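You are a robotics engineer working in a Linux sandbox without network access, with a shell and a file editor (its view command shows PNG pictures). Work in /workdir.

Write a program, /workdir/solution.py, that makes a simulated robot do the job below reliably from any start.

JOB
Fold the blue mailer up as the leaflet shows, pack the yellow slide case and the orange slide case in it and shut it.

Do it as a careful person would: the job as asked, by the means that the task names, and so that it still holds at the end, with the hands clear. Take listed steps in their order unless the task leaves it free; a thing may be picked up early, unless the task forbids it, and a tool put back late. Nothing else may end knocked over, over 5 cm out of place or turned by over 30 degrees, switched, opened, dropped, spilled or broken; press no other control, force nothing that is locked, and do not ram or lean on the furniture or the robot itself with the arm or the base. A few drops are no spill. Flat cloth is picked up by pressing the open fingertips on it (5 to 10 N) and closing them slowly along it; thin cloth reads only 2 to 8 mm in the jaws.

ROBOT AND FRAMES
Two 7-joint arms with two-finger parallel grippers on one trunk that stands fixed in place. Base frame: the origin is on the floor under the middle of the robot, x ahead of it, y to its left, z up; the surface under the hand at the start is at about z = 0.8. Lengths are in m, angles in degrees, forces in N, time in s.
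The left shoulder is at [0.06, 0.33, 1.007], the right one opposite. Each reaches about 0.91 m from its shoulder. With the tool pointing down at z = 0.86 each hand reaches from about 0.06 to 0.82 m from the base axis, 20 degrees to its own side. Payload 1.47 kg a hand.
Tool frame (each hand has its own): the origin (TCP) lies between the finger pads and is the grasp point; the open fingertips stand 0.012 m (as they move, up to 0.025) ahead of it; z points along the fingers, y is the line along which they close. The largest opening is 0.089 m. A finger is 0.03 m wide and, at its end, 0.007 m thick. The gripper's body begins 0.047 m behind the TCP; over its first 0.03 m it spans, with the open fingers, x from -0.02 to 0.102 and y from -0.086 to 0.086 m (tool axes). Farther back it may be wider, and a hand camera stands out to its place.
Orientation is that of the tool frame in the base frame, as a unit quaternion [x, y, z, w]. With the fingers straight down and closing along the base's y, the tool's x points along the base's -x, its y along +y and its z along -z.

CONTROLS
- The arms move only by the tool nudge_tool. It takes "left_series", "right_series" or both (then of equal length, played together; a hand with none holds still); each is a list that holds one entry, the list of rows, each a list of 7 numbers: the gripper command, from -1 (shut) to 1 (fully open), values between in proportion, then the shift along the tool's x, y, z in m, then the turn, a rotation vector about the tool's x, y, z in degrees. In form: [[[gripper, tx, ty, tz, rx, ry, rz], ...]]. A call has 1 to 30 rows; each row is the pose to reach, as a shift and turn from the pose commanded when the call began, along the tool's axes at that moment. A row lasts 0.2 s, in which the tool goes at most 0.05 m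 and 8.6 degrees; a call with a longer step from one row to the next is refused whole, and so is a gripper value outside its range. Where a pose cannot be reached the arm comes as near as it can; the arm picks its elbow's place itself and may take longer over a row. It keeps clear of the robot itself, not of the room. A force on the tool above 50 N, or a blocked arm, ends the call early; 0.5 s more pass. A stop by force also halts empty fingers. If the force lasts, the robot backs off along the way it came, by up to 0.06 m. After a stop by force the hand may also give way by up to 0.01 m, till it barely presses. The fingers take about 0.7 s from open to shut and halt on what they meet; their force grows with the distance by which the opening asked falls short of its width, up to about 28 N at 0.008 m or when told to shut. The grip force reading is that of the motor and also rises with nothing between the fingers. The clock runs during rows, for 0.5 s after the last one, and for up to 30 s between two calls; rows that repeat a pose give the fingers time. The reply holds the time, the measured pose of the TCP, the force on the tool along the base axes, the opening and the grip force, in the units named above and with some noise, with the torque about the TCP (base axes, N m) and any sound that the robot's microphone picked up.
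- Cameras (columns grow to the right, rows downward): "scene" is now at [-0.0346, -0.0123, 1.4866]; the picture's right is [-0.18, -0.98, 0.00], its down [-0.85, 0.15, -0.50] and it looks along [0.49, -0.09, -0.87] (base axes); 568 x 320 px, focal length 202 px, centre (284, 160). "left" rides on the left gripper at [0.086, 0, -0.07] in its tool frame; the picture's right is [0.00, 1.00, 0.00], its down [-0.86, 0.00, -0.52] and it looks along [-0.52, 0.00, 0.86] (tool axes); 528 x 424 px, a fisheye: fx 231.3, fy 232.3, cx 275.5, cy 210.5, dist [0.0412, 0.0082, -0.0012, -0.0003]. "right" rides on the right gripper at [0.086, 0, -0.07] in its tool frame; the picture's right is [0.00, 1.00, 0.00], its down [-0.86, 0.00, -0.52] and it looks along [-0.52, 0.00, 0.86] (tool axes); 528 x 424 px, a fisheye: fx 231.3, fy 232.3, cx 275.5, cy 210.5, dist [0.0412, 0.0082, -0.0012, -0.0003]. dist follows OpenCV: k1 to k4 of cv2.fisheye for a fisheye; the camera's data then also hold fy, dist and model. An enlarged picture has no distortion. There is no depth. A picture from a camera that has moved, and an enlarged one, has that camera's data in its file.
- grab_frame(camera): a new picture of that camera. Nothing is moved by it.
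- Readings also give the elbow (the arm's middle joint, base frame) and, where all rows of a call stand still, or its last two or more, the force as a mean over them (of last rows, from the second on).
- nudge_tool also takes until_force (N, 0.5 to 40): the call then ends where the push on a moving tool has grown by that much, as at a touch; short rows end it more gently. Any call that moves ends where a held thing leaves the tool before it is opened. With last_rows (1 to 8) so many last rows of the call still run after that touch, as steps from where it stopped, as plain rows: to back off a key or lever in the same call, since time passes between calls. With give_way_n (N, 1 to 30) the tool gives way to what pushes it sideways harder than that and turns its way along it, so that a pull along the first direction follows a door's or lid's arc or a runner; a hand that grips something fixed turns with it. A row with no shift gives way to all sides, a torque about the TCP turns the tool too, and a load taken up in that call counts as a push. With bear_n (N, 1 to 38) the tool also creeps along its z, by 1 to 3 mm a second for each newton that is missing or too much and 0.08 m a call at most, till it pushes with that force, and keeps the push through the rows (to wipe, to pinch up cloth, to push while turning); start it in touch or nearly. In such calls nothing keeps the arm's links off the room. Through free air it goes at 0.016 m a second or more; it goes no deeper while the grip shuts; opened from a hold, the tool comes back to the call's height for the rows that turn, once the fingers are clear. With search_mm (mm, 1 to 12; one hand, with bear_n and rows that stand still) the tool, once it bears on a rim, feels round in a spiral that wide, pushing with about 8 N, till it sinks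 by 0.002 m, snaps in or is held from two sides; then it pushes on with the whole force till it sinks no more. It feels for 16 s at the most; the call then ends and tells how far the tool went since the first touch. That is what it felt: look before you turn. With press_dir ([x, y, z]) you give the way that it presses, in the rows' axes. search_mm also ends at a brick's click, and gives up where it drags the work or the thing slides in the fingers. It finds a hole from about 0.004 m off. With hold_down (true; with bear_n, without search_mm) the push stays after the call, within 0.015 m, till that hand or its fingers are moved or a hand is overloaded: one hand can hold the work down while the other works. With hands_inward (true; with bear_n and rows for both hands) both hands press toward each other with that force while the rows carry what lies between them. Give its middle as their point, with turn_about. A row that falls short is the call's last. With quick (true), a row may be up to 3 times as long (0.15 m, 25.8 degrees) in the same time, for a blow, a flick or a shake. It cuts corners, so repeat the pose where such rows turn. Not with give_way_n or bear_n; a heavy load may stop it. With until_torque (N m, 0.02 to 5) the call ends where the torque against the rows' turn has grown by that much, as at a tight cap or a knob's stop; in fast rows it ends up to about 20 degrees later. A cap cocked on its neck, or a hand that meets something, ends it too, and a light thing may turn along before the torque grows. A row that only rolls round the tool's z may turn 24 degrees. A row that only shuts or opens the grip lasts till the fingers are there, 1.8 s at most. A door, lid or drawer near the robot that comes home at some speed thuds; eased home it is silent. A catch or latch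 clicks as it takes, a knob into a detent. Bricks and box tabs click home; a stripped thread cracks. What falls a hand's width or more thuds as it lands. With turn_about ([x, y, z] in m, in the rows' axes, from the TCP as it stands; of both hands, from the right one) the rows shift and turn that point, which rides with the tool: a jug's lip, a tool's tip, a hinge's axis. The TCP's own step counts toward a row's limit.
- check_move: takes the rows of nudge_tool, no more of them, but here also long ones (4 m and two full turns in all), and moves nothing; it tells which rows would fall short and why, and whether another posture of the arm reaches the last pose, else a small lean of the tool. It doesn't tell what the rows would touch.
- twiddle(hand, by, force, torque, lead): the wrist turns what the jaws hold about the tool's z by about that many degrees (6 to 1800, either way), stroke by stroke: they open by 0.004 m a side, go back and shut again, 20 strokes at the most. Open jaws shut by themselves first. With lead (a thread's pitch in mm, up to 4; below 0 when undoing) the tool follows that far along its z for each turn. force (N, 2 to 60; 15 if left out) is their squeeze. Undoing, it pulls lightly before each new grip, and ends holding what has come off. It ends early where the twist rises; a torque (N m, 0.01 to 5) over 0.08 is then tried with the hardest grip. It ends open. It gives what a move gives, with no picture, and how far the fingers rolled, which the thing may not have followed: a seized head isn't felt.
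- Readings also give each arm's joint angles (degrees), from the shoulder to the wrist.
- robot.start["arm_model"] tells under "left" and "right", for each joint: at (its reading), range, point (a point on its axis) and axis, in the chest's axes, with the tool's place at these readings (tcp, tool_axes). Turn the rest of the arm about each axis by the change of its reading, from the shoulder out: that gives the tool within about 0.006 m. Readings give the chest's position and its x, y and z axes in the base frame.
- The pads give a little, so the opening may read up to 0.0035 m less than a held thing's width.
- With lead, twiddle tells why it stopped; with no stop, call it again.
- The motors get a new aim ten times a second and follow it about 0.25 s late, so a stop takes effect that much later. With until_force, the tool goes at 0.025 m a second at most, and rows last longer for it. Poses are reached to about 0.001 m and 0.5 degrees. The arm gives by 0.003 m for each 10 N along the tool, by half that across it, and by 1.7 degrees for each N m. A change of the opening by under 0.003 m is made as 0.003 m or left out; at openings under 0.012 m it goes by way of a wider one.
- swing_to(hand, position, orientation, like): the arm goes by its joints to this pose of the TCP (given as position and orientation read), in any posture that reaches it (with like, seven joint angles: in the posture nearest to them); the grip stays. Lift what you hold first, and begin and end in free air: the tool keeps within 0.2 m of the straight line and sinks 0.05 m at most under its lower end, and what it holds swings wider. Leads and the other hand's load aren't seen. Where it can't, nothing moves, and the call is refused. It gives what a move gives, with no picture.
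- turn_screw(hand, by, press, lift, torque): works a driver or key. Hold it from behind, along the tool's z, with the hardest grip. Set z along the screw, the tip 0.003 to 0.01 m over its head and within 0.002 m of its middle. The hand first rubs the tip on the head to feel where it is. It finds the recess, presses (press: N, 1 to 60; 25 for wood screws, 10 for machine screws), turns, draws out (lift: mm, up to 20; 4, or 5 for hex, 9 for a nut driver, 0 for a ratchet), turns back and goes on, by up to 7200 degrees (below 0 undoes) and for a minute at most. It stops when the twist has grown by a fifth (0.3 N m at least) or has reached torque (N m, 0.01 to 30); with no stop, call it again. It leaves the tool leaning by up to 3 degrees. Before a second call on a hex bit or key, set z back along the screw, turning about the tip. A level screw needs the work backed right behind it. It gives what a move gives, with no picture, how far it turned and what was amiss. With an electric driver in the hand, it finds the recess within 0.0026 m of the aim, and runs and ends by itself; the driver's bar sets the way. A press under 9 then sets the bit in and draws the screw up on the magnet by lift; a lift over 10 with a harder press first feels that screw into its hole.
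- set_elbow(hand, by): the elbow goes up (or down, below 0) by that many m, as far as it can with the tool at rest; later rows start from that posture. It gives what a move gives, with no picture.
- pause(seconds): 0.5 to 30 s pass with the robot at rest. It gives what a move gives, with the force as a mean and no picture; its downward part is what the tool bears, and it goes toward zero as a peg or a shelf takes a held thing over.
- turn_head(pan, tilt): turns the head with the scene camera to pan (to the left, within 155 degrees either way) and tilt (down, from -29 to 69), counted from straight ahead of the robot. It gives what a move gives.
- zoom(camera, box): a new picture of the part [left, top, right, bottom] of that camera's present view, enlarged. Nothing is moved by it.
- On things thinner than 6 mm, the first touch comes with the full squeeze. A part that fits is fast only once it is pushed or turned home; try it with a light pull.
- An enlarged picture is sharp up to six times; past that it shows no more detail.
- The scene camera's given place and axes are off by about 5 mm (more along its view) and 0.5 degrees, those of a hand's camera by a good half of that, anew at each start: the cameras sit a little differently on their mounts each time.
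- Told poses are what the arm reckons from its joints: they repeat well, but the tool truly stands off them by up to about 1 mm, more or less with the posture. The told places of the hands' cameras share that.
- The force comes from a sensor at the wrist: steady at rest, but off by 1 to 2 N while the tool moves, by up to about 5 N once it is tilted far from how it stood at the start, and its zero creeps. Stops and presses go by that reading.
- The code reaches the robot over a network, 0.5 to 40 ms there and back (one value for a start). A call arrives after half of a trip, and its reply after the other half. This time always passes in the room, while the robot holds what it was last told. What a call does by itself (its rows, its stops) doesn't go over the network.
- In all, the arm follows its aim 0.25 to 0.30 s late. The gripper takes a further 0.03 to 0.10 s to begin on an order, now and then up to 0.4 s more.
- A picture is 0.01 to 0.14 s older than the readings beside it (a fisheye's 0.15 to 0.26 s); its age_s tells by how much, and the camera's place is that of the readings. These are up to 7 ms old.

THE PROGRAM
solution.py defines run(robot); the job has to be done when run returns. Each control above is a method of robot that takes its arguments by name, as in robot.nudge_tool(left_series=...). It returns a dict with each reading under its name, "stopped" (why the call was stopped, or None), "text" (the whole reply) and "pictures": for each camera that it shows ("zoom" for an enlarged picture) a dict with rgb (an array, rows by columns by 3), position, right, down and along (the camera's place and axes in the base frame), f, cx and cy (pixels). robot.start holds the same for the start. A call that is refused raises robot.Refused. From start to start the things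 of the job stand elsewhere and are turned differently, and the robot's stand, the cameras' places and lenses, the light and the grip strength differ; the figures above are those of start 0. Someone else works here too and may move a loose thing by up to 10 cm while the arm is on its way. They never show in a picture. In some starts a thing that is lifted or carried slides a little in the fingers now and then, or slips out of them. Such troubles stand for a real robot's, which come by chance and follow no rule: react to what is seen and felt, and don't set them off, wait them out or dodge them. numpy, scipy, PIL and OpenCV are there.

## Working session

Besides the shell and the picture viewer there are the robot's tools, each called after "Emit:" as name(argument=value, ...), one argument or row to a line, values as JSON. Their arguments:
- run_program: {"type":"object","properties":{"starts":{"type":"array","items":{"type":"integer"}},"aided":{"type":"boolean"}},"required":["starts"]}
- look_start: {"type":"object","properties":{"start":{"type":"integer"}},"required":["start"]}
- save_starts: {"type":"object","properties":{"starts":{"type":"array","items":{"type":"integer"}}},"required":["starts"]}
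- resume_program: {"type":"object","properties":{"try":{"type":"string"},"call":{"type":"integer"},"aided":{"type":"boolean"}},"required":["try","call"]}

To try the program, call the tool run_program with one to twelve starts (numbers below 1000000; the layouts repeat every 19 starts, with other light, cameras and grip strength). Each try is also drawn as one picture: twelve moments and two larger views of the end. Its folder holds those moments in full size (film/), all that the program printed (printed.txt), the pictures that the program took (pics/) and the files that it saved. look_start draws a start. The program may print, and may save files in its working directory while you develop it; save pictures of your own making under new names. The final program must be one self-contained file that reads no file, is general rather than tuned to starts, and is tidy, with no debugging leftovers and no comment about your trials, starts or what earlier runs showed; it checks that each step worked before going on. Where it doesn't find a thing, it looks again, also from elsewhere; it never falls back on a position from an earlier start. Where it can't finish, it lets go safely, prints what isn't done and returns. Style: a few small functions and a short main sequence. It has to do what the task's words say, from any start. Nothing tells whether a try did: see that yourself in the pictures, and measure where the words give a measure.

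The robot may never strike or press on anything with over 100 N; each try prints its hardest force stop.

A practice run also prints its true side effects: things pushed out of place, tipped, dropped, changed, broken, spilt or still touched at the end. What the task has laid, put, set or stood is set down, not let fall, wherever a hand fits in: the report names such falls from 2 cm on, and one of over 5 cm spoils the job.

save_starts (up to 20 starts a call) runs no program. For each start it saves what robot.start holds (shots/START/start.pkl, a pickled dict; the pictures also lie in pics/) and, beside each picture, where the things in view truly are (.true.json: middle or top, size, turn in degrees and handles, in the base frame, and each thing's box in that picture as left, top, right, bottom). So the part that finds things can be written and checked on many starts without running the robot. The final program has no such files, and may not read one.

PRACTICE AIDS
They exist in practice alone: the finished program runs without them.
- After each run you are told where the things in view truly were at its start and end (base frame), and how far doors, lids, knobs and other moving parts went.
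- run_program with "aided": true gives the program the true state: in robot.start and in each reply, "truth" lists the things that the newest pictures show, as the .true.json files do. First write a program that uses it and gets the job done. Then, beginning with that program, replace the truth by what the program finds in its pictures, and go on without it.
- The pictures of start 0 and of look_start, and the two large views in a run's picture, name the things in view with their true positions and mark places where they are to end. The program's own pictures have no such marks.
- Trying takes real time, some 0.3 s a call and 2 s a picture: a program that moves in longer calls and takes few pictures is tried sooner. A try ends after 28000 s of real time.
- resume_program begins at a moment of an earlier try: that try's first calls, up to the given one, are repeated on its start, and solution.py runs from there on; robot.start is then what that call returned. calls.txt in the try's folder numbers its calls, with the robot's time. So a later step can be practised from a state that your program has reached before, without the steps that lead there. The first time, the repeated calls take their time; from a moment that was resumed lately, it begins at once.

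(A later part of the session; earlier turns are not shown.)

Emit:
run_program(
  starts=[280,281,282,283,284,285,286,287,288,289,290,291],
  aided=false,
)

```text
start 280: the program ran to its end; ended at 706 s after 400 calls; force stops 0; side effects: none; picture: runs/078_start280/film.png
truly, at the start (base frame, m): blue mailer middle [0.32, 0.041, 0.816], turned 1.0 degrees; yellow slide case middle [0.251, -0.237, 0.824], turned 68.0 degrees; blue mailer inside top [0.32, 0.043, 0.818], turned 1.0 degrees; orange slide case middle [0.391, -0.217, 0.824], turned 1.0 degrees; mailer leaflet middle [0.58, 0.095, 0.933], turned -90.0 degrees; blue mailer right side middle [0.419, 0.042, 0.816], turned to 0.0 degrees (shut 90.0, open 0.0); blue mailer right back ear middle [0.418, 0.141, 0.816], turned to 0.0 degrees (shut 90.0, open 0.0); blue mailer back wall middle [0.319, 0.14, 0.816], turned to -0.0 degrees (shut 90.0, open 0.0); packing board middle [0.32, 0.068, 0.807], turned -89.0 degrees; blue mailer inner wall middle [0.322, -0.11, 0.816], turned to 0.0 degrees (shut 90.0, open 0.0); blue mailer right lid wing middle [0.407, 0.238, 0.816], turned to 0.0 degrees (shut 90.0, open 0.0); blue mailer wall top middle [0.322, -0.084, 0.816], turned to 0.0 degrees (shut 90.0, open 0.0); blue mailer right front ear middle [0.42, -0.06, 0.816], turned to -0.0 degrees (shut 90.0, open 0.0); blue mailer front wall middle [0.321, -0.058, 0.816], turned to -0.0 degrees (shut 90.0, open 0.0); blue mailer lid middle [0.318, 0.234, 0.816], turned to 0.0 degrees (shut 90.0, open 0.0); blue mailer left side middle [0.221, 0.04, 0.816], turned to 0.0 degrees (shut 90.0, open 0.0)
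truly, at the end (base frame, m): blue mailer middle [0.36, 0.035, 0.816], turned 0.0 degrees; blue mailer inside top [0.36, 0.037, 0.818], turned 0.0 degrees; blue mailer wall top middle [0.36, -0.039, 0.862], turned to 81.1 degrees (shut 90.0, open 0.0); blue mailer front wall middle [0.36, -0.042, 0.839], turned to 89.4 degrees (shut 90.0, open 0.0); blue mailer lid flap middle [0.36, -0.03, 0.842], turned to 86.2 degrees (shut 90.0, open 0.0); blue mailer inner wall middle [0.36, -0.035, 0.84], turned to 97.9 degrees (shut 90.0, open 0.0); blue mailer lid middle [0.359, 0.042, 0.861], turned to 93.4 degrees (shut 90.0, open 0.0); blue mailer back wall middle [0.359, 0.113, 0.839], turned to 87.3 degrees (shut 90.0, open 0.0); blue mailer left back ear middle [0.308, 0.108, 0.839], turned to 89.4 degrees (shut 90.0, open 0.0); blue mailer right back ear middle [0.41, 0.109, 0.839], turned to 89.4 degrees (shut 90.0, open 0.0); blue mailer left lid wing middle [0.291, 0.039, 0.844], turned to 102.0 degrees (shut 90.0, open 0.0); blue mailer right lid wing middle [0.428, 0.04, 0.844], turned to 101.6 degrees (shut 90.0, open 0.0); blue mailer left side middle [0.283, 0.034, 0.839], turned to 89.3 degrees (shut 90.0, open 0.0); blue mailer right side middle [0.436, 0.035, 0.839], turned to 89.3 degrees (shut 90.0, open 0.0); packing board middle [0.32, 0.068, 0.807], turned -89.0 degrees; mailer leaflet middle [0.58, 0.095, 0.933], turned -90.0 degrees
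truly, parts that move: blue mailer right side turns from 90 (shut) to 0 (open) degrees: 0 at the start, 0 to 143.4 on the way, 89.3 at the end; blue mailer right back ear turns from 90 (shut) to 0 (open) degrees: 0 at the start, -20.7 to 145.4 on the way, 89.4 at the end; blue mailer back wall turns from 90 (shut) to 0 (open) degrees: -0 at the start, -0.1 to 90.6 on the way, 87.3 at the end; blue mailer inner wall turns from 90 (shut) to 0 (open) degrees: 0 at the start, 0 to 110.7 on the way, 97.9 at the end; blue mailer right lid wing turns from 90 (shut) to 0 (open) degrees: 0 at the start, 0 to 172 on the way, 101.6 at the end; blue mailer wall top turns from 90 (shut) to 0 (open) degrees: 0 at the start, 0 to 98.5 on the way, 81.1 at the end; blue mailer right front ear turns from 90 (shut) to 0 (open) degrees: -0 at the start, -20.8 to 146.6 on the way, 89.6 at the end; blue mailer front wall turns from 90 (shut) to 0 (open) degrees: -0 at the start, -0 to 90.7 on the way, 89.4 at the end

start 281: the program ran to its end; ended at 705 s after 390 calls; force stops 0; side effects: none; picture: runs/078_start281/film.png
truly, at the start (base frame, m): blue mailer middle [0.33, 0.118, 0.816], turned 0.0 degrees; yellow slide case middle [0.275, -0.132, 0.824], turned 164.0 degrees; blue mailer inside top [0.33, 0.12, 0.818], turned 0.0 degrees; orange slide case middle [0.398, -0.14, 0.824], turned 0.0 degrees; blue mailer right back ear middle [0.429, 0.217, 0.816], turned to 0.0 degrees (shut 90.0, open 0.0); mailer leaflet middle [0.595, 0.146, 0.933], turned -90.0 degrees; blue mailer right lid wing middle [0.419, 0.314, 0.816], turned to 0.0 degrees (shut 90.0, open 0.0); blue mailer back wall middle [0.33, 0.218, 0.816], turned to -0.0 degrees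 (shut 90.0, open 0.0); blue mailer right side middle [0.429, 0.118, 0.816], turned to 0.0 degrees (shut 90.0, open 0.0); blue mailer lid middle [0.33, 0.312, 0.816], turned to 0.0 degrees (shut 90.0, open 0.0); blue mailer inner wall middle [0.33, -0.032, 0.816], turned to 0.0 degrees (shut 90.0, open 0.0); packing board middle [0.33, 0.145, 0.807], turned -90.0 degrees; blue mailer wall top middle [0.33, -0.007, 0.816], turned to 0.0 degrees (shut 90.0, open 0.0); blue mailer front wall middle [0.33, 0.019, 0.816], turned to -0.0 degrees (shut 90.0, open 0.0); blue mailer right front ear middle [0.429, 0.017, 0.816], turned to -0.0 degrees (shut 90.0, open 0.0); blue mailer lid flap middle [0.33, 0.401, 0.816], turned to 0.0 degrees (shut 90.0, open 0.0)
truly, at the end (base frame, m): blue mailer middle [0.362, 0.114, 0.816], turned -3.0 degrees; blue mailer inside top [0.362, 0.116, 0.818], turned -3.0 degrees; blue mailer wall top middle [0.358, 0.041, 0.862], turned to 81.3 degrees (shut 90.0, open 0.0); blue mailer front wall middle [0.358, 0.038, 0.839], turned to 89.4 degrees (shut 90.0, open 0.0); blue mailer lid flap middle [0.358, 0.049, 0.841], turned to 86.6 degrees (shut 90.0, open 0.0); blue mailer inner wall middle [0.358, 0.045, 0.84], turned to 97.7 degrees (shut 90.0, open 0.0); blue mailer lid middle [0.362, 0.121, 0.861], turned to 93.1 degrees (shut 90.0, open 0.0); blue mailer back wall middle [0.366, 0.192, 0.839], turned to 87.7 degrees (shut 90.0, open 0.0); blue mailer left back ear middle [0.315, 0.191, 0.839], turned to 89.4 degrees (shut 90.0, open 0.0); blue mailer right back ear middle [0.417, 0.185, 0.839], turned to 89.4 degrees (shut 90.0, open 0.0); blue mailer right lid wing middle [0.43, 0.115, 0.844], turned to 102.2 degrees (shut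 90.0, open 0.0); blue mailer left lid wing middle [0.294, 0.122, 0.844], turned to 102.0 degrees (shut 90.0, open 0.0); blue mailer right side middle [0.438, 0.11, 0.839], turned to 89.2 degrees (shut 90.0, open 0.0); blue mailer left side middle [0.285, 0.119, 0.839], turned to 89.2 degrees (shut 90.0, open 0.0); packing board middle [0.33, 0.145, 0.807], turned -90.0 degrees; mailer leaflet middle [0.595, 0.146, 0.933], turned -90.0 degrees
truly, parts that move: blue mailer right back ear turns from 90 (shut) to 0 (open) degrees: 0 at the start, -19.7 to 148.5 on the way, 89.4 at the end; blue mailer right lid wing turns from 90 (shut) to 0 (open) degrees: 0 at the start, 0 to 172 on the way, 102.2 at the end; blue mailer back wall turns from 90 (shut) to 0 (open) degrees: -0 at the start, -0.1 to 90.6 on the way, 87.7 at the end; blue mailer right side turns from 90 (shut) to 0 (open) degrees: 0 at the start, 0 to 143 on the way, 89.2 at the end; blue mailer lid turns from 90 (shut) to 0 (open) degrees: 0 at the start, 0 to 93.1 on the way, 93.1 at the end; blue mailer inner wall turns from 90 (shut) to 0 (open) degrees: 0 at the start, 0 to 110.9 on the way, 97.7 at the end; blue mailer wall top turns from 90 (shut) to 0 (open) degrees: 0 at the start, 0 to 98.5 on the way, 81.3 at the end; blue mailer front wall turns from 90 (shut) to 0 (open) degrees: -0 at the start, -0 to 91 on the way, 89.4 at the end

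start 282: the program ran to its end; ended at 708 s after 387 calls; force stops 0; side effects: none; picture: runs/078_start282/film.png
truly, at the start (base frame, m): blue mailer middle [0.372, 0.158, 0.816], turned -1.0 degrees; yellow slide case middle [0.3, -0.1, 0.824], turned -1.0 degrees; blue mailer inside top [0.372, 0.159, 0.818], turned -1.0 degrees; orange slide case middle [0.436, -0.101, 0.824], turned -1.0 degrees; blue mailer back wall middle [0.373, 0.257, 0.816], turned to -0.0 degrees (shut 90.0, open 0.0); blue mailer right back ear middle [0.472, 0.255, 0.816], turned to 0.0 degrees (shut 90.0, open 0.0); packing board middle [0.372, 0.184, 0.807], turned -91.0 degrees; blue mailer right side middle [0.471, 0.156, 0.816], turned to 0.0 degrees (shut 90.0, open 0.0); blue mailer lid middle [0.374, 0.351, 0.816], turned to 0.0 degrees (shut 90.0, open 0.0); blue mailer left back ear middle [0.274, 0.258, 0.816], turned to 0.0 degrees (shut 90.0, open 0.0); blue mailer right lid wing middle [0.463, 0.353, 0.816], turned to 0.0 degrees (shut 90.0, open 0.0); mailer leaflet middle [0.63, 0.195, 0.933], turned -90.0 degrees; blue mailer left side middle [0.273, 0.159, 0.816], turned to 0.0 degrees (shut 90.0, open 0.0); blue mailer inner wall middle [0.37, 0.007, 0.816], turned to 0.0 degrees (shut 90.0, open 0.0); blue mailer left lid wing middle [0.285, 0.355, 0.816], turned to 0.0 degrees (shut 90.0, open 0.0); blue mailer front wall middle [0.37, 0.058, 0.816], turned to -0.0 degrees (shut 90.0, open 0.0)
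truly, at the end (base frame, m): blue mailer middle [0.375, 0.157, 0.816], turned -2.0 degrees; blue mailer inside top [0.375, 0.158, 0.818], turned -2.0 degrees; blue mailer wall top middle [0.373, 0.083, 0.862], turned to 80.9 degrees (shut 90.0, open 0.0); blue mailer lid flap middle [0.373, 0.091, 0.842], turned to 88.3 degrees (shut 90.0, open 0.0); blue mailer front wall middle [0.372, 0.08, 0.839], turned to 89.4 degrees (shut 90.0, open 0.0); blue mailer inner wall middle [0.373, 0.087, 0.84], turned to 98.1 degrees (shut 90.0, open 0.0); blue mailer lid middle [0.375, 0.162, 0.861], turned to 91.6 degrees (shut 90.0, open 0.0); blue mailer back wall middle [0.377, 0.234, 0.839], turned to 89.0 degrees (shut 90.0, open 0.0); blue mailer left back ear middle [0.326, 0.232, 0.839], turned to 89.5 degrees (shut 90.0, open 0.0); blue mailer right back ear middle [0.428, 0.229, 0.839], turned to 89.5 degrees (shut 90.0, open 0.0); blue mailer left lid wing middle [0.306, 0.162, 0.844], turned to 101.8 degrees (shut 90.0, open 0.0); blue mailer right lid wing middle [0.443, 0.158, 0.844], turned to 101.8 degrees (shut 90.0, open 0.0); blue mailer left side middle [0.298, 0.159, 0.839], turned to 89.1 degrees (shut 90.0, open 0.0); blue mailer right side middle [0.452, 0.154, 0.839], turned to 89.1 degrees (shut 90.0, open 0.0); packing board middle [0.372, 0.185, 0.807], turned -91.0 degrees; mailer leaflet middle [0.63, 0.195, 0.933], turned -90.0 degrees
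truly, parts that move: blue mailer back wall turns from 90 (shut) to 0 (open) degrees: -0 at the start, -0.1 to 90.5 on the way, 89 at the end; blue mailer right back ear turns from 90 (shut) to 0 (open) degrees: 0 at the start, -19.2 to 148 on the way, 89.5 at the end; blue mailer right side turns from 90 (shut) to 0 (open) degrees: 0 at the start, 0 to 142.8 on the way, 89.1 at the end; blue mailer lid turns from 90 (shut) to 0 (open) degrees: 0 at the start, 0 to 91.6 on the way, 91.6 at the end; blue mailer left back ear turns from 90 (shut) to 0 (open) degrees: 0 at the start, -22.3 to 147.5 on the way, 89.5 at the end; blue mailer right lid wing turns from 90 (shut) to 0 (open) degrees: 0 at the start, 0 to 172 on the way, 101.8 at the end; blue mailer left side turns from 90 (shut) to 0 (open) degrees: 0 at the start, 0 to 144 on the way, 89.1 at the end; blue mailer inner wall turns from 90 (shut) to 0 (open) degrees: 0 at the start, 0 to 110.8 on the way, 98.1 at the end

start 283: the program ran to its end; ended at 689 s after 382 calls; force stops 0; side effects: none; picture: runs/078_start283/film.png
truly, at the start (base frame, m): blue mailer middle [0.319, 0.107, 0.816], turned 0.0 degrees; yellow slide case middle [0.249, -0.151, 0.824], turned 0.0 degrees; blue mailer inside top [0.319, 0.109, 0.818], turned 0.0 degrees; orange slide case middle [0.352, -0.202, 0.824], turned 96.0 degrees; blue mailer back wall middle [0.319, 0.206, 0.816], turned to -0.0 degrees (shut 90.0, open 0.0); blue mailer right back ear middle [0.418, 0.205, 0.816], turned to 0.0 degrees (shut 90.0, open 0.0); blue mailer right side middle [0.418, 0.107, 0.816], turned to 0.0 degrees (shut 90.0, open 0.0); packing board middle [0.319, 0.134, 0.807], turned -90.0 degrees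; blue mailer inner wall middle [0.318, -0.044, 0.816], turned to 0.0 degrees (shut 90.0, open 0.0); mailer leaflet middle [0.58, 0.145, 0.933], turned -90.0 degrees; blue mailer right front ear middle [0.417, 0.005, 0.816], turned to -0.0 degrees (shut 90.0, open 0.0); booklet middle [0.55, -0.31, 0.803], turned -97.0 degrees; booklet middle [0.55, -0.31, 0.801], turned -86.0 degrees; blue mailer wall top middle [0.318, -0.018, 0.816], turned to 0.0 degrees (shut 90.0, open 0.0); blue mailer left back ear middle [0.22, 0.206, 0.816], turned to 0.0 degrees (shut 90.0, open 0.0); blue mailer lid middle [0.319, 0.3, 0.816], turned to 0.0 degrees (shut 90.0, open 0.0)
truly, at the end (base frame, m): blue mailer middle [0.363, 0.105, 0.816], turned -2.0 degrees; blue mailer inside top [0.363, 0.106, 0.818], turned -2.0 degrees; blue mailer wall top middle [0.36, 0.031, 0.862], turned to 82.9 degrees (shut 90.0, open 0.0); blue mailer front wall middle [0.36, 0.028, 0.839], turned to 89.4 degrees (shut 90.0, open 0.0); blue mailer lid flap middle [0.36, 0.039, 0.842], turned to 86.8 degrees (shut 90.0, open 0.0); blue mailer inner wall middle [0.36, 0.035, 0.84], turned to 96.1 degrees (shut 90.0, open 0.0); blue mailer lid middle [0.363, 0.111, 0.861], turned to 92.9 degrees (shut 90.0, open 0.0); blue mailer back wall middle [0.366, 0.182, 0.839], turned to 87.8 degrees (shut 90.0, open 0.0); blue mailer left back ear middle [0.314, 0.18, 0.839], turned to 89.4 degrees (shut 90.0, open 0.0); blue mailer right back ear middle [0.417, 0.176, 0.839], turned to 89.4 degrees (shut 90.0, open 0.0); blue mailer left lid wing middle [0.294, 0.111, 0.844], turned to 102.0 degrees (shut 90.0, open 0.0); blue mailer right lid wing middle [0.431, 0.106, 0.844], turned to 101.8 degrees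 (shut 90.0, open 0.0); blue mailer left side middle [0.286, 0.107, 0.839], turned to 89.2 degrees (shut 90.0, open 0.0); blue mailer right side middle [0.439, 0.102, 0.839], turned to 89.2 degrees (shut 90.0, open 0.0); packing board middle [0.319, 0.134, 0.807], turned -90.0 degrees; mailer leaflet middle [0.58, 0.145, 0.933], turned -90.0 degrees
truly, parts that move: blue mailer back wall turns from 90 (shut) to 0 (open) degrees: -0 at the start, -0.1 to 90.6 on the way, 87.8 at the end; blue mailer right back ear turns from 90 (shut) to 0 (open) degrees: 0 at the start, -22.1 to 147.7 on the way, 89.4 at the end; blue mailer right side turns from 90 (shut) to 0 (open) degrees: 0 at the start, 0 to 143.9 on the way, 89.2 at the end; blue mailer inner wall turns from 90 (shut) to 0 (open) degrees: 0 at the start, 0 to 111.5 on the way, 96.1 at the end; blue mailer right front ear turns from 90 (shut) to 0 (open) degrees: -0 at the start, -22.2 to 147.6 on the way, 89.6 at the end; blue mailer wall top turns from 90 (shut) to 0 (open) degrees: 0 at the start, 0 to 98.4 on the way, 82.9 at the end; blue mailer left back ear turns from 90 (shut) to 0 (open) degrees: 0 at the start, -28.1 to 148.7 on the way, 89.4 at the end; blue mailer lid turns from 90 (shut) to 0 (open) degrees: 0 at the start, 0 to 92.9 on the way, 92.9 at the end

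start 284: the program ran to its end; ended at 705 s after 392 calls; force stops 0; side effects: none; picture: runs/078_start284/film.png
truly, at the start (base frame, m): blue mailer middle [0.48, 0.168, 0.816], turned 0.0 degrees; yellow slide case middle [0.425, -0.156, 0.82], turned -180.0 degrees; blue mailer inside top [0.48, 0.17, 0.818], turned 0.0 degrees; orange slide case middle [0.542, -0.073, 0.824], turned 58.0 degrees; blue mailer inner wall middle [0.48, 0.018, 0.816], turned to 0.0 degrees (shut 90.0, open 0.0); blue mailer wall top middle [0.48, 0.043, 0.816], turned to 0.0 degrees (shut 90.0, open 0.0); blue mailer front wall middle [0.48, 0.069, 0.816], turned to -0.0 degrees (shut 90.0, open 0.0); blue mailer left front ear middle [0.381, 0.067, 0.816], turned to -0.0 degrees (shut 90.0, open 0.0); blue mailer left side middle [0.381, 0.168, 0.816], turned to 0.0 degrees (shut 90.0, open 0.0); blue mailer left back ear middle [0.381, 0.267, 0.816], turned to 0.0 degrees (shut 90.0, open 0.0); blue mailer right front ear middle [0.579, 0.067, 0.816], turned to -0.0 degrees (shut 90.0, open 0.0); blue mailer back wall middle [0.48, 0.268, 0.816], turned to -0.0 degrees (shut 90.0, open 0.0); blue mailer left lid wing middle [0.391, 0.365, 0.816], turned to 0.0 degrees (shut 90.0, open 0.0); packing board middle [0.48, 0.195, 0.807], turned -90.0 degrees; booklet middle [0.7, -0.26, 0.803], turned -97.0 degrees; booklet middle [0.7, -0.26, 0.801], turned -86.0 degrees
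truly, at the end (base frame, m): blue mailer middle [0.481, 0.164, 0.816], turned -1.0 degrees; blue mailer inside top [0.481, 0.166, 0.818], turned -1.0 degrees; blue mailer wall top middle [0.48, 0.091, 0.862], turned to 80.6 degrees (shut 90.0, open 0.0); blue mailer lid flap middle [0.48, 0.099, 0.843], turned to 86.7 degrees (shut 90.0, open 0.0); blue mailer front wall middle [0.48, 0.088, 0.839], turned to 89.4 degrees (shut 90.0, open 0.0); blue mailer inner wall middle [0.48, 0.095, 0.84], turned to 98.3 degrees (shut 90.0, open 0.0); blue mailer lid middle [0.481, 0.172, 0.861], turned to 92.8 degrees (shut 90.0, open 0.0); blue mailer back wall middle [0.481, 0.242, 0.839], turned to 87.2 degrees (shut 90.0, open 0.0); blue mailer right back ear middle [0.533, 0.237, 0.839], turned to 89.4 degrees (shut 90.0, open 0.0); blue mailer left back ear middle [0.43, 0.238, 0.839], turned to 89.4 degrees (shut 90.0, open 0.0); blue mailer left lid wing middle [0.412, 0.169, 0.845], turned to 100.0 degrees (shut 90.0, open 0.0); blue mailer right lid wing middle [0.549, 0.168, 0.845], turned to 101.4 degrees (shut 90.0, open 0.0); blue mailer left side middle [0.404, 0.165, 0.839], turned to 89.9 degrees (shut 90.0, open 0.0); blue mailer right side middle [0.557, 0.164, 0.839], turned to 89.9 degrees (shut 90.0, open 0.0); packing board middle [0.48, 0.195, 0.807], turned -90.0 degrees; mailer leaflet middle [0.738, 0.195, 0.933], turned -90.0 degrees
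truly, parts that move: blue mailer inner wall turns from 90 (shut) to 0 (open) degrees: 0 at the start, 0 to 110.2 on the way, 98.3 at the end; blue mailer wall top turns from 90 (shut) to 0 (open) degrees: 0 at the start, 0 to 98.5 on the way, 80.6 at the end; blue mailer front wall turns from 90 (shut) to 0 (open) degrees: -0 at the start, -0 to 90.8 on the way, 89.4 at the end; blue mailer left front ear turns from 90 (shut) to 0 (open) degrees: -0 at the start, -12.8 to 148 on the way, 89.6 at the end; blue mailer left side turns from 90 (shut) to 0 (open) degrees: 0 at the start, 0 to 140.5 on the way, 89.9 at the end; blue mailer left back ear turns from 90 (shut) to 0 (open) degrees: 0 at the start, -12.8 to 146.9 on the way, 89.4 at the end; blue mailer right front ear turns from 90 (shut) to 0 (open) degrees: -0 at the start, -16.6 to 147.3 on the way, 89.6 at the end; blue mailer back wall turns from 90 (shut) to 0 (open) degrees: -0 at the start, -0.1 to 90.6 on the way, 87.2 at the end

start 285: the program ran to its end; ended at 712 s after 392 calls; force stops 0; side effects: none; picture: runs/078_start285/film.png
truly, at the start (base frame, m): blue mailer middle [0.33, 0.018, 0.816], turned 0.0 degrees; yellow slide case middle [0.262, -0.24, 0.824], turned 0.0 degrees; blue mailer inside top [0.33, 0.02, 0.818], turned 0.0 degrees; orange slide case middle [0.396, -0.299, 0.823], turned 24.0 degrees; packing board middle [0.33, 0.045, 0.807], turned -90.0 degrees; blue mailer back wall middle [0.33, 0.118, 0.816], turned to -0.0 degrees (shut 90.0, open 0.0); blue mailer left side middle [0.231, 0.018, 0.816], turned to -0.0 degrees (shut 90.0, open 0.0); blue mailer right side middle [0.429, 0.018, 0.816], turned to -0.0 degrees (shut 90.0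, open 0.0); blue mailer front wall middle [0.33, -0.081, 0.816], turned to -0.0 degrees (shut 90.0, open 0.0); blue mailer left back ear middle [0.231, 0.117, 0.816], turned to 0.0 degrees (shut 90.0, open 0.0); blue mailer inner wall middle [0.33, -0.132, 0.816], turned to 0.0 degrees (shut 90.0, open 0.0); blue mailer wall top middle [0.33, -0.107, 0.816], turned to 0.0 degrees (shut 90.0, open 0.0); blue mailer right back ear middle [0.429, 0.117, 0.816], turned to 0.0 degrees (shut 90.0, open 0.0); blue mailer left front ear middle [0.231, -0.083, 0.816], turned to -0.0 degrees (shut 90.0, open 0.0); mailer leaflet middle [0.58, 0.045, 0.933], turned -90.0 degrees; blue mailer right front ear middle [0.429, -0.083, 0.816], turned to -0.0 degrees (shut 90.0, open 0.0)
truly, at the end (base frame, m): blue mailer middle [0.361, 0.012, 0.816], turned -1.0 degrees; blue mailer inside top [0.361, 0.013, 0.818], turned -1.0 degrees; blue mailer wall top middle [0.36, -0.062, 0.862], turned to 82.7 degrees (shut 90.0, open 0.0); blue mailer lid flap middle [0.36, -0.054, 0.846], turned to 89.1 degrees (shut 90.0, open 0.0); blue mailer front wall middle [0.36, -0.065, 0.839], turned to 89.4 degrees (shut 90.0, open 0.0); blue mailer inner wall middle [0.36, -0.058, 0.84], turned to 96.3 degrees (shut 90.0, open 0.0); blue mailer lid middle [0.361, 0.018, 0.863], turned to 90.6 degrees (shut 90.0, open 0.0); blue mailer back wall middle [0.362, 0.089, 0.839], turned to 88.5 degrees (shut 90.0, open 0.0); blue mailer left back ear middle [0.31, 0.086, 0.839], turned to 89.4 degrees (shut 90.0, open 0.0); blue mailer right back ear middle [0.413, 0.085, 0.839], turned to 89.4 degrees (shut 90.0, open 0.0); blue mailer left lid wing middle [0.292, 0.016, 0.846], turned to 100.2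 degrees (shut 90.0, open 0.0); blue mailer right lid wing middle [0.429, 0.014, 0.846], turned to 101.7 degrees (shut 90.0, open 0.0); blue mailer left side middle [0.284, 0.013, 0.839], turned to 89.0 degrees (shut 90.0, open 0.0); blue mailer right side middle [0.438, 0.011, 0.839], turned to 89.0 degrees (shut 90.0, open 0.0); packing board middle [0.33, 0.045, 0.807], turned -90.0 degrees; mailer leaflet middle [0.58, 0.045, 0.933], turned -90.0 degrees
truly, parts that move: blue mailer back wall turns from 90 (shut) to 0 (open) degrees: -0 at the start, -0.1 to 90.5 on the way, 88.5 at the end; blue mailer left side turns from 90 (shut) to 0 (open) degrees: -0 at the start, -0 to 144 on the way, 89 at the end; blue mailer right side turns from 90 (shut) to 0 (open) degrees: -0 at the start, -0 to 143.5 on the way, 89 at the end; blue mailer front wall turns from 90 (shut) to 0 (open) degrees: -0 at the start, -0 to 90.7 on the way, 89.4 at the end; blue mailer left back ear turns from 90 (shut) to 0 (open) degrees: 0 at the start, -22.1 to 148.8 on the way, 89.4 at the end; blue mailer inner wall turns from 90 (shut) to 0 (open) degrees: 0 at the start, 0 to 111.2 on the way, 96.3 at the end; blue mailer wall top turns from 90 (shut) to 0 (open) degrees: 0 at the start, 0 to 98.5 on the way, 82.7 at the end; blue mailer right back ear turns from 90 (shut) to 0 (open) degrees: 0 at the start, -21.1 to 148.3 on the way, 89.4 at the end

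start 286: the program ran to its end; ended at 754 s after 417 calls; force stops 0; side effects: none; picture: runs/078_start286/film.png
truly, at the start (base frame, m): blue mailer middle [0.317, 0.115, 0.816], turned 0.0 degrees; yellow slide case middle [0.235, -0.147, 0.824], turned -84.0 degrees; blue mailer inside top [0.317, 0.117, 0.818], turned 0.0 degrees; orange slide case middle [0.384, -0.133, 0.824], turned -15.0 degrees; blue mailer inner wall middle [0.317, -0.036, 0.816], turned to 0.0 degrees (shut 90.0, open 0.0); mailer leaflet middle [0.58, 0.145, 0.933], turned -90.0 degrees; blue mailer right side middle [0.416, 0.115, 0.816], turned to 0.0 degrees (shut 90.0, open 0.0); blue mailer wall top middle [0.317, -0.01, 0.816], turned to 0.0 degrees (shut 90.0, open 0.0); blue mailer back wall middle [0.316, 0.214, 0.816], turned to -0.0 degrees (shut 90.0, open 0.0); blue mailer right back ear middle [0.415, 0.214, 0.816], turned to 0.0 degrees (shut 90.0, open 0.0); packing board middle [0.317, 0.142, 0.807], turned -90.0 degrees; blue mailer right front ear middle [0.416, 0.014, 0.816], turned to -0.0 degrees (shut 90.0, open 0.0); blue mailer front wall middle [0.317, 0.016, 0.816], turned to -0.0 degrees (shut 90.0, open 0.0); blue mailer left side middle [0.218, 0.115, 0.816], turned to 0.0 degrees (shut 90.0, open 0.0); blue mailer left back ear middle [0.217, 0.213, 0.816], turned to 0.0 degrees (shut 90.0, open 0.0); blue mailer lid middle [0.316, 0.308, 0.816], turned to 0.0 degrees (shut 90.0, open 0.0)
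truly, at the end (base frame, m): blue mailer middle [0.363, 0.111, 0.816], turned -2.0 degrees; blue mailer inside top [0.363, 0.113, 0.818], turned -2.0 degrees; blue mailer wall top middle [0.36, 0.038, 0.862], turned to 81.6 degrees (shut 90.0, open 0.0); blue mailer front wall middle [0.36, 0.034, 0.839], turned to 89.4 degrees (shut 90.0, open 0.0); blue mailer lid flap middle [0.361, 0.046, 0.842], turned to 86.2 degrees (shut 90.0, open 0.0); blue mailer inner wall middle [0.36, 0.041, 0.84], turned to 97.4 degrees (shut 90.0, open 0.0); blue mailer lid middle [0.363, 0.118, 0.861], turned to 93.3 degrees (shut 90.0, open 0.0); blue mailer back wall middle [0.366, 0.189, 0.839], turned to 87.3 degrees (shut 90.0, open 0.0); blue mailer left back ear middle [0.314, 0.186, 0.839], turned to 89.5 degrees (shut 90.0, open 0.0); blue mailer right back ear middle [0.417, 0.183, 0.839], turned to 89.5 degrees (shut 90.0, open 0.0); blue mailer left lid wing middle [0.295, 0.118, 0.844], turned to 101.9 degrees (shut 90.0, open 0.0); blue mailer right lid wing middle [0.432, 0.113, 0.844], turned to 101.8 degrees (shut 90.0, open 0.0); blue mailer left side middle [0.286, 0.114, 0.839], turned to 89.2 degrees (shut 90.0, open 0.0); blue mailer right side middle [0.44, 0.108, 0.839], turned to 89.2 degrees (shut 90.0, open 0.0); packing board middle [0.317, 0.142, 0.807], turned -90.0 degrees; mailer leaflet middle [0.58, 0.145, 0.933], turned -90.0 degrees
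truly, parts that move: blue mailer inner wall turns from 90 (shut) to 0 (open) degrees: 0 at the start, 0 to 110.6 on the way, 97.4 at the end; blue mailer right side turns from 90 (shut) to 0 (open) degrees: 0 at the start, 0 to 143.4 on the way, 89.2 at the end; blue mailer wall top turns from 90 (shut) to 0 (open) degrees: 0 at the start, 0 to 98.5 on the way, 81.6 at the end; blue mailer back wall turns from 90 (shut) to 0 (open) degrees: -0 at the start, -0.1 to 90.6 on the way, 87.3 at the end; blue mailer right back ear turns from 90 (shut) to 0 (open) degrees: 0 at the start, -20.7 to 150.3 on the way, 89.5 at the end; blue mailer right front ear turns from 90 (shut) to 0 (open) degrees: -0 at the start, -20.7 to 147.6 on the way, 89.6 at the end; blue mailer front wall turns from 90 (shut) to 0 (open) degrees: -0 at the start, -0 to 90.6 on the way, 89.4 at the end; blue mailer left side turns from 90 (shut) to 0 (open) degrees: 0 at the start, 0 to 146.5 on the way, 89.2 at the end

start 287: the program ran to its end; ended at 714 s after 388 calls; force stops 1, the hardest at 50 N; side effects: none; picture: runs/078_start287/film.png
truly, at the start (base frame, m): blue mailer middle [0.473, 0.167, 0.816], turned 0.0 degrees; yellow slide case middle [0.421, -0.11, 0.824], turned -92.0 degrees; blue mailer inside top [0.473, 0.168, 0.818], turned 0.0 degrees; orange slide case middle [0.537, -0.156, 0.822], turned 51.0 degrees; blue mailer left back ear middle [0.373, 0.265, 0.816], turned to 0.0 degrees (shut 90.0, open 0.0); blue mailer inner wall middle [0.474, 0.016, 0.816], turned to 0.0 degrees (shut 90.0, open 0.0); blue mailer left front ear middle [0.374, 0.064, 0.816], turned to -0.0 degrees (shut 90.0, open 0.0); blue mailer left side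 middle [0.374, 0.166, 0.816], turned to 0.0 degrees (shut 90.0, open 0.0); blue mailer back wall middle [0.472, 0.266, 0.816], turned to -0.0 degrees (shut 90.0, open 0.0); blue mailer wall top middle [0.474, 0.041, 0.816], turned to 0.0 degrees (shut 90.0, open 0.0); blue mailer left lid wing middle [0.382, 0.362, 0.816], turned to 0.0 degrees (shut 90.0, open 0.0); packing board middle [0.473, 0.193, 0.807], turned -90.0 degrees; blue mailer front wall middle [0.473, 0.067, 0.816], turned to -0.0 degrees (shut 90.0, open 0.0); blue mailer lid middle [0.472, 0.36, 0.816], turned to 0.0 degrees (shut 90.0, open 0.0); blue mailer right back ear middle [0.571, 0.266, 0.816], turned to 0.0 degrees (shut 90.0, open 0.0); blue mailer right side middle [0.572, 0.167, 0.816], turned to 0.0 degrees (shut 90.0, open 0.0)
truly, at the end (base frame, m): blue mailer middle [0.475, 0.163, 0.816], turned -1.0 degrees; blue mailer inside top [0.475, 0.165, 0.818], turned -1.0 degrees; blue mailer wall top middle [0.474, 0.09, 0.862], turned to 81.0 degrees (shut 90.0, open 0.0); blue mailer lid flap middle [0.474, 0.098, 0.843], turned to 86.5 degrees (shut 90.0, open 0.0); blue mailer front wall middle [0.474, 0.087, 0.839], turned to 89.4 degrees (shut 90.0, open 0.0); blue mailer inner wall middle [0.474, 0.094, 0.84], turned to 98.0 degrees (shut 90.0, open 0.0); blue mailer lid middle [0.475, 0.17, 0.861], turned to 93.0 degrees (shut 90.0, open 0.0); blue mailer back wall middle [0.476, 0.241, 0.839], turned to 87.3 degrees (shut 90.0, open 0.0); blue mailer left back ear middle [0.425, 0.238, 0.839], turned to 89.5 degrees (shut 90.0, open 0.0); blue mailer right back ear middle [0.527, 0.236, 0.839], turned to 89.5 degrees (shut 90.0, open 0.0); blue mailer left lid wing middle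 [0.406, 0.169, 0.844], turned to 101.0 degrees (shut 90.0, open 0.0); blue mailer right lid wing middle [0.543, 0.167, 0.844], turned to 102.2 degrees (shut 90.0, open 0.0); blue mailer left side middle [0.398, 0.164, 0.839], turned to 89.2 degrees (shut 90.0, open 0.0); blue mailer right side middle [0.552, 0.162, 0.839], turned to 89.2 degrees (shut 90.0, open 0.0); packing board middle [0.473, 0.193, 0.807], turned -90.0 degrees; mailer leaflet middle [0.73, 0.195, 0.933], turned -90.0 degrees
truly, parts that move: blue mailer left back ear turns from 90 (shut) to 0 (open) degrees: 0 at the start, -20.8 to 149.8 on the way, 89.5 at the end; blue mailer inner wall turns from 90 (shut) to 0 (open) degrees: 0 at the start, 0 to 110.6 on the way, 98 at the end; blue mailer left front ear turns from 90 (shut) to 0 (open) degrees: -0 at the start, -20.8 to 146.1 on the way, 89.6 at the end; blue mailer left side turns from 90 (shut) to 0 (open) degrees: 0 at the start, 0 to 143.4 on the way, 89.2 at the end; blue mailer back wall turns from 90 (shut) to 0 (open) degrees: -0 at the start, -0.1 to 90.6 on the way, 87.3 at the end; blue mailer wall top turns from 90 (shut) to 0 (open) degrees: 0 at the start, 0 to 98.5 on the way, 81 at the end; blue mailer left lid wing turns from 90 (shut) to 0 (open) degrees: 0 at the start, 0 to 171.1 on the way, 101 at the end; blue mailer front wall turns from 90 (shut) to 0 (open) degrees: -0 at the start, -0 to 90.6 on the way, 89.4 at the end

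start 288: the program ran to its end; ended at 657 s after 360 calls; force stops 0; side effects: none; picture: runs/078_start288/film.png
truly, at the start (base frame, m): blue mailer middle [0.369, 0.098, 0.816], turned 0.0 degrees; yellow slide case middle [0.303, -0.161, 0.824], turned 0.0 degrees; blue mailer inside top [0.369, 0.1, 0.818], turned 0.0 degrees; orange slide case middle [0.433, -0.189, 0.824], turned 145.0 degrees; packing board middle [0.369, 0.125, 0.807], turned -90.0 degrees; blue mailer back wall middle [0.368, 0.197, 0.816], turned to -0.0 degrees (shut 90.0, open 0.0); blue mailer right side middle [0.468, 0.099, 0.816], turned to 0.0 degrees (shut 90.0, open 0.0); blue mailer left side middle [0.27, 0.097, 0.816], turned to 0.0 degrees (shut 90.0, open 0.0); blue mailer front wall middle [0.37, -0.001, 0.816], turned to -0.0 degrees (shut 90.0, open 0.0); blue mailer right back ear middle [0.467, 0.197, 0.816], turned to 0.0 degrees (shut 90.0, open 0.0); blue mailer left back ear middle [0.269, 0.196, 0.816], turned to 0.0 degrees (shut 90.0, open 0.0); blue mailer inner wall middle [0.37, -0.053, 0.816], turned to 0.0 degrees (shut 90.0, open 0.0); blue mailer wall top middle [0.37, -0.027, 0.816], turned to 0.0 degrees (shut 90.0, open 0.0); blue mailer right front ear middle [0.469, -0.003, 0.816], turned to -0.0 degrees (shut 90.0, open 0.0); blue mailer left front ear middle [0.271, -0.004, 0.816], turned to -0.0 degrees (shut 90.0, open 0.0); mailer leaflet middle [0.63, 0.145, 0.933], turned -90.0 degrees
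truly, at the end (base frame, m): blue mailer middle [0.369, 0.091, 0.816], turned -1.0 degrees; blue mailer inside top [0.369, 0.093, 0.818], turned -1.0 degrees; blue mailer wall top middle [0.368, 0.018, 0.862], turned to 81.0 degrees (shut 90.0, open 0.0); blue mailer front wall middle [0.368, 0.015, 0.839], turned to 89.4 degrees (shut 90.0, open 0.0); blue mailer lid flap middle [0.368, 0.026, 0.842], turned to 86.2 degrees (shut 90.0, open 0.0); blue mailer inner wall middle [0.368, 0.022, 0.84], turned to 98.0 degrees (shut 90.0, open 0.0); blue mailer lid middle [0.369, 0.098, 0.861], turned to 93.4 degrees (shut 90.0, open 0.0); blue mailer back wall middle [0.37, 0.169, 0.839], turned to 87.3 degrees (shut 90.0, open 0.0); blue mailer left back ear middle [0.319, 0.166, 0.839], turned to 89.3 degrees (shut 90.0, open 0.0); blue mailer right back ear middle [0.422, 0.164, 0.839], turned to 89.3 degrees (shut 90.0, open 0.0); blue mailer left lid wing middle [0.3, 0.097, 0.844], turned to 99.2 degrees (shut 90.0, open 0.0); blue mailer right lid wing middle [0.438, 0.095, 0.844], turned to 101.4 degrees (shut 90.0, open 0.0); blue mailer left side middle [0.292, 0.092, 0.839], turned to 89.3 degrees (shut 90.0, open 0.0); blue mailer right side middle [0.446, 0.09, 0.839], turned to 89.3 degrees (shut 90.0, open 0.0); packing board middle [0.369, 0.125, 0.807], turned -90.0 degrees; mailer leaflet middle [0.63, 0.145, 0.933], turned -90.0 degrees
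truly, parts that move: blue mailer back wall turns from 90 (shut) to 0 (open) degrees: -0 at the start, -0.1 to 90.5 on the way, 87.3 at the end; blue mailer right side turns from 90 (shut) to 0 (open) degrees: 0 at the start, 0 to 140.9 on the way, 89.3 at the end; blue mailer left side turns from 90 (shut) to 0 (open) degrees: 0 at the start, 0 to 144.9 on the way, 89.3 at the end; blue mailer front wall turns from 90 (shut) to 0 (open) degrees: -0 at the start, -0 to 90.6 on the way, 89.4 at the end; blue mailer right back ear turns from 90 (shut) to 0 (open) degrees: 0 at the start, -13.6 to 146.7 on the way, 89.3 at the end; blue mailer left back ear turns from 90 (shut) to 0 (open) degrees: 0 at the start, -24.9 to 146.7 on the way, 89.3 at the end; blue mailer inner wall turns from 90 (shut) to 0 (open) degrees: 0 at the start, 0 to 110.9 on the way, 98 at the end; blue mailer wall top turns from 90 (shut) to 0 (open) degrees: 0 at the start, 0 to 98.3 on the way, 81 at the end

start 289: the program ran to its end; ended at 671 s after 365 calls; force stops 0; side effects: none; picture: runs/078_start289/film.png
truly, at the start (base frame, m): blue mailer middle [0.38, 0.168, 0.816], turned 0.0 degrees; yellow slide case middle [0.312, -0.09, 0.824], turned 0.0 degrees; blue mailer inside top [0.38, 0.17, 0.818], turned 0.0 degrees; orange slide case middle [0.431, -0.139, 0.824], turned -63.0 degrees; blue mailer back wall middle [0.38, 0.268, 0.816], turned to -0.0 degrees (shut 90.0, open 0.0); packing board middle [0.38, 0.195, 0.807], turned -90.0 degrees; blue mailer right back ear middle [0.479, 0.267, 0.816], turned to 0.0 degrees (shut 90.0, open 0.0); blue mailer right side middle [0.479, 0.168, 0.816], turned to 0.0 degrees (shut 90.0, open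 0.0); blue mailer left back ear middle [0.281, 0.267, 0.816], turned to 0.0 degrees (shut 90.0, open 0.0); blue mailer lid middle [0.38, 0.362, 0.816], turned to 0.0 degrees (shut 90.0, open 0.0); blue mailer left side middle [0.281, 0.168, 0.816], turned to 0.0 degrees (shut 90.0, open 0.0); mailer leaflet middle [0.63, 0.195, 0.933], turned -90.0 degrees; blue mailer right lid wing middle [0.469, 0.364, 0.816], turned to 0.0 degrees (shut 90.0, open 0.0); blue mailer front wall middle [0.38, 0.069, 0.816], turned to -0.0 degrees (shut 90.0, open 0.0); blue mailer left lid wing middle [0.291, 0.364, 0.816], turned to 0.0 degrees (shut 90.0, open 0.0); blue mailer right front ear middle [0.479, 0.067, 0.816], turned to -0.0 degrees (shut 90.0, open 0.0)
truly, at the end (base frame, m): blue mailer middle [0.381, 0.166, 0.816], turned -1.0 degrees; blue mailer inside top [0.381, 0.168, 0.818], turned -1.0 degrees; blue mailer wall top middle [0.38, 0.093, 0.862], turned to 82.9 degrees (shut 90.0, open 0.0); blue mailer front wall middle [0.38, 0.089, 0.839], turned to 89.4 degrees (shut 90.0, open 0.0); blue mailer inner wall middle [0.38, 0.097, 0.84], turned to 96.1 degrees (shut 90.0, open 0.0); blue mailer lid flap middle [0.38, 0.1, 0.84], turned to 87.3 degrees (shut 90.0, open 0.0); blue mailer lid middle [0.381, 0.172, 0.86], turned to 92.7 degrees (shut 90.0, open 0.0); blue mailer back wall middle [0.383, 0.243, 0.839], turned to 88.8 degrees (shut 90.0, open 0.0); blue mailer left back ear middle [0.331, 0.241, 0.839], turned to 89.5 degrees (shut 90.0, open 0.0); blue mailer right back ear middle [0.434, 0.239, 0.839], turned to 89.5 degrees (shut 90.0, open 0.0); blue mailer left lid wing middle [0.313, 0.171, 0.843], turned to 101.9 degrees (shut 90.0, open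 0.0); blue mailer right lid wing middle [0.45, 0.168, 0.843], turned to 102.5 degrees (shut 90.0, open 0.0); blue mailer left side middle [0.304, 0.168, 0.839], turned to 89.3 degrees (shut 90.0, open 0.0); blue mailer right side middle [0.458, 0.165, 0.839], turned to 89.3 degrees (shut 90.0, open 0.0); packing board middle [0.38, 0.195, 0.807], turned -90.0 degrees; mailer leaflet middle [0.63, 0.195, 0.933], turned -90.0 degrees
truly, parts that move: blue mailer back wall turns from 90 (shut) to 0 (open) degrees: -0 at the start, -0.1 to 90.6 on the way, 88.8 at the end; blue mailer right back ear turns from 90 (shut) to 0 (open) degrees: 0 at the start, -26.2 to 147.3 on the way, 89.5 at the end; blue mailer right side turns from 90 (shut) to 0 (open) degrees: 0 at the start, 0 to 145.4 on the way, 89.3 at the end; blue mailer left back ear turns from 90 (shut) to 0 (open) degrees: 0 at the start, -27.9 to 150.3 on the way, 89.5 at the end; blue mailer lid turns from 90 (shut) to 0 (open) degrees: 0 at the start, -0.2 to 92.7 on the way, 92.7 at the end; blue mailer left side turns from 90 (shut) to 0 (open) degrees: 0 at the start, 0 to 145.9 on the way, 89.3 at the end; blue mailer right lid wing turns from 90 (shut) to 0 (open) degrees: 0 at the start, 0 to 172 on the way, 102.5 at the end; blue mailer front wall turns from 90 (shut) to 0 (open) degrees: -0 at the start, -0.1 to 90.7 on the way, 89.4 at the end

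start 290: the program ran to its end; ended at 710 s after 401 calls; force stops 0; side effects: none; picture: runs/078_start290/film.png
truly, at the start (base frame, m): blue mailer middle [0.32, 0.051, 0.816], turned 0.0 degrees; yellow slide case middle [0.25, -0.207, 0.824], turned 0.0 degrees; blue mailer inside top [0.32, 0.053, 0.818], turned 0.0 degrees; orange slide case middle [0.377, -0.211, 0.824], turned -22.0 degrees; blue mailer right back ear middle [0.419, 0.149, 0.816], turned to 0.0 degrees (shut 90.0, open 0.0); blue mailer back wall middle [0.32, 0.15, 0.816], turned to -0.0 degrees (shut 90.0, open 0.0); mailer leaflet middle [0.58, 0.095, 0.933], turned -90.0 degrees; blue mailer right side middle [0.419, 0.051, 0.816], turned to 0.0 degrees (shut 90.0, open 0.0); packing board middle [0.32, 0.078, 0.807], turned -90.0 degrees; blue mailer right lid wing middle [0.41, 0.247, 0.816], turned to 0.0 degrees (shut 90.0, open 0.0); blue mailer lid middle [0.321, 0.244, 0.816], turned to 0.0 degrees (shut 90.0, open 0.0); blue mailer left back ear middle [0.221, 0.15, 0.816], turned to 0.0 degrees (shut 90.0, open 0.0); blue mailer left side middle [0.22, 0.052, 0.816], turned to 0.0 degrees (shut 90.0, open 0.0); blue mailer right front ear middle [0.418, -0.051, 0.816], turned to -0.0 degrees (shut 90.0, open 0.0); blue mailer front wall middle [0.319, -0.048, 0.816], turned to -0.0 degrees (shut 90.0, open 0.0); blue mailer inner wall middle [0.319, -0.1, 0.816], turned to 0.0 degrees (shut 90.0, open 0.0)
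truly, at the end (base frame, m): blue mailer middle [0.36, 0.046, 0.816], turned -2.0 degrees; blue mailer inside top [0.36, 0.048, 0.818], turned -2.0 degrees; blue mailer wall top middle [0.357, -0.027, 0.862], turned to 81.1 degrees (shut 90.0, open 0.0); blue mailer front wall middle [0.357, -0.031, 0.839], turned to 89.4 degrees (shut 90.0, open 0.0); blue mailer lid flap middle [0.357, -0.02, 0.842], turned to 88.9 degrees (shut 90.0, open 0.0); blue mailer inner wall middle [0.357, -0.024, 0.84], turned to 97.9 degrees (shut 90.0, open 0.0); blue mailer lid middle [0.36, 0.051, 0.861], turned to 91.2 degrees (shut 90.0, open 0.0); blue mailer back wall middle [0.363, 0.123, 0.839], turned to 89.5 degrees (shut 90.0, open 0.0); blue mailer left back ear middle [0.312, 0.122, 0.839], turned to 89.5 degrees (shut 90.0, open 0.0); blue mailer right back ear middle [0.414, 0.117, 0.839], turned to 89.5 degrees (shut 90.0, open 0.0); blue mailer left lid wing middle [0.292, 0.052, 0.844], turned to 102.0 degrees (shut 90.0, open 0.0); blue mailer right lid wing middle [0.428, 0.046, 0.844], turned to 101.7 degrees (shut 90.0, open 0.0); blue mailer left side middle [0.283, 0.049, 0.839], turned to 89.1 degrees (shut 90.0, open 0.0); blue mailer right side middle [0.437, 0.043, 0.839], turned to 89.1 degrees (shut 90.0, open 0.0); packing board middle [0.32, 0.078, 0.807], turned -90.0 degrees; mailer leaflet middle [0.58, 0.095, 0.933], turned -90.0 degrees
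truly, parts that move: blue mailer right back ear turns from 90 (shut) to 0 (open) degrees: 0 at the start, -18.2 to 146.9 on the way, 89.5 at the end; blue mailer back wall turns from 90 (shut) to 0 (open) degrees: -0 at the start, -0.1 to 90.6 on the way, 89.5 at the end; blue mailer right side turns from 90 (shut) to 0 (open) degrees: 0 at the start, 0 to 142.5 on the way, 89.1 at the end; blue mailer right lid wing turns from 90 (shut) to 0 (open) degrees: 0 at the start, 0 to 172 on the way, 101.7 at the end; blue mailer lid turns from 90 (shut) to 0 (open) degrees: 0 at the start, -0.1 to 91.2 on the way, 91.2 at the end; blue mailer left back ear turns from 90 (shut) to 0 (open) degrees: 0 at the start, -27.5 to 147 on the way, 89.5 at the end; blue mailer left side turns from 90 (shut) to 0 (open) degrees: 0 at the start, 0 to 145.9 on the way, 89.1 at the end; blue mailer right front ear turns from 90 (shut) to 0 (open) degrees: -0 at the start, -18.2 to 146.7 on the way, 89.6 at the end

start 291: the program ran to its end; ended at 677 s after 373 calls; force stops 0; side effects: none; picture: runs/078_start291/film.png
truly, at the start (base frame, m): blue mailer middle [0.38, 0.218, 0.816], turned 0.0 degrees; yellow slide case middle [0.289, -0.023, 0.824], turned -89.0 degrees; blue mailer inside top [0.38, 0.22, 0.818], turned 0.0 degrees; orange slide case middle [0.426, -0.051, 0.824], turned 2.0 degrees; blue mailer back wall middle [0.38, 0.318, 0.816], turned to -0.0 degrees (shut 90.0, open 0.0); blue mailer left back ear middle [0.281, 0.317, 0.816], turned to 0.0 degrees (shut 90.0, open 0.0); packing board middle [0.38, 0.245, 0.807], turned -90.0 degrees; blue mailer left side middle [0.281, 0.218, 0.816], turned to 0.0 degrees (shut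 90.0, open 0.0); blue mailer lid middle [0.38, 0.412, 0.816], turned to 0.0 degrees (shut 90.0, open 0.0); blue mailer right back ear middle [0.479, 0.317, 0.816], turned to 0.0 degrees (shut 90.0, open 0.0); blue mailer left lid wing middle [0.291, 0.414, 0.816], turned to 0.0 degrees (shut 90.0, open 0.0); blue mailer right side middle [0.479, 0.218, 0.816], turned to 0.0 degrees (shut 90.0, open 0.0); blue mailer right lid wing middle [0.469, 0.414, 0.816], turned to 0.0 degrees (shut 90.0, open 0.0); blue mailer front wall middle [0.38, 0.119, 0.816], turned to -0.0 degrees (shut 90.0, open 0.0); blue mailer left front ear middle [0.281, 0.117, 0.816], turned to -0.0 degrees (shut 90.0, open 0.0); mailer leaflet middle [0.63, 0.245, 0.933], turned -90.0 degrees
truly, at the end (base frame, m): blue mailer middle [0.381, 0.21, 0.816], turned -1.0 degrees; blue mailer inside top [0.381, 0.212, 0.818], turned -1.0 degrees; blue mailer wall top middle [0.38, 0.137, 0.862], turned to 80.9 degrees (shut 90.0, open 0.0); blue mailer lid flap middle [0.38, 0.145, 0.843], turned to 87.2 degrees (shut 90.0, open 0.0); blue mailer front wall middle [0.38, 0.133, 0.839], turned to 89.4 degrees (shut 90.0, open 0.0); blue mailer inner wall middle [0.38, 0.14, 0.84], turned to 98.1 degrees (shut 90.0, open 0.0); blue mailer lid middle [0.381, 0.217, 0.861], turned to 92.5 degrees (shut 90.0, open 0.0); blue mailer back wall middle [0.382, 0.287, 0.839], turned to 87.9 degrees (shut 90.0, open 0.0); blue mailer left back ear middle [0.331, 0.284, 0.839], turned to 89.4 degrees (shut 90.0, open 0.0); blue mailer right back ear middle [0.434, 0.283, 0.839], turned to 89.4 degrees (shut 90.0, open 0.0); blue mailer left lid wing middle [0.313, 0.215, 0.844], turned to 100.9 degrees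 (shut 90.0, open 0.0); blue mailer right lid wing middle [0.45, 0.213, 0.844], turned to 101.7 degrees (shut 90.0, open 0.0); blue mailer left side middle [0.304, 0.211, 0.839], turned to 89.1 degrees (shut 90.0, open 0.0); blue mailer right side middle [0.458, 0.209, 0.839], turned to 89.1 degrees (shut 90.0, open 0.0); packing board middle [0.38, 0.245, 0.807], turned -90.0 degrees; mailer leaflet middle [0.63, 0.245, 0.933], turned -90.0 degrees
truly, parts that move: blue mailer back wall turns from 90 (shut) to 0 (open) degrees: -0 at the start, -0.1 to 90.5 on the way, 87.9 at the end; blue mailer left back ear turns from 90 (shut) to 0 (open) degrees: 0 at the start, -22 to 148.8 on the way, 89.4 at the end; blue mailer left side turns from 90 (shut) to 0 (open) degrees: 0 at the start, 0 to 143.9 on the way, 89.1 at the end; blue mailer lid turns from 90 (shut) to 0 (open) degrees: 0 at the start, 0 to 92.5 on the way, 92.5 at the end; blue mailer right back ear turns from 90 (shut) to 0 (open) degrees: 0 at the start, -17.8 to 148.3 on the way, 89.4 at the end; blue mailer left lid wing turns from 90 (shut) to 0 (open) degrees: 0 at the start, 0 to 170.6 on the way, 100.9 at the end; blue mailer right side turns from 90 (shut) to 0 (open) degrees: 0 at the start, 0 to 142.4 on the way, 89.1 at the end; blue mailer right lid wing turns from 90 (shut) to 0 (open) degrees: 0 at the start, 0 to 172 on the way, 101.7 at the end
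```

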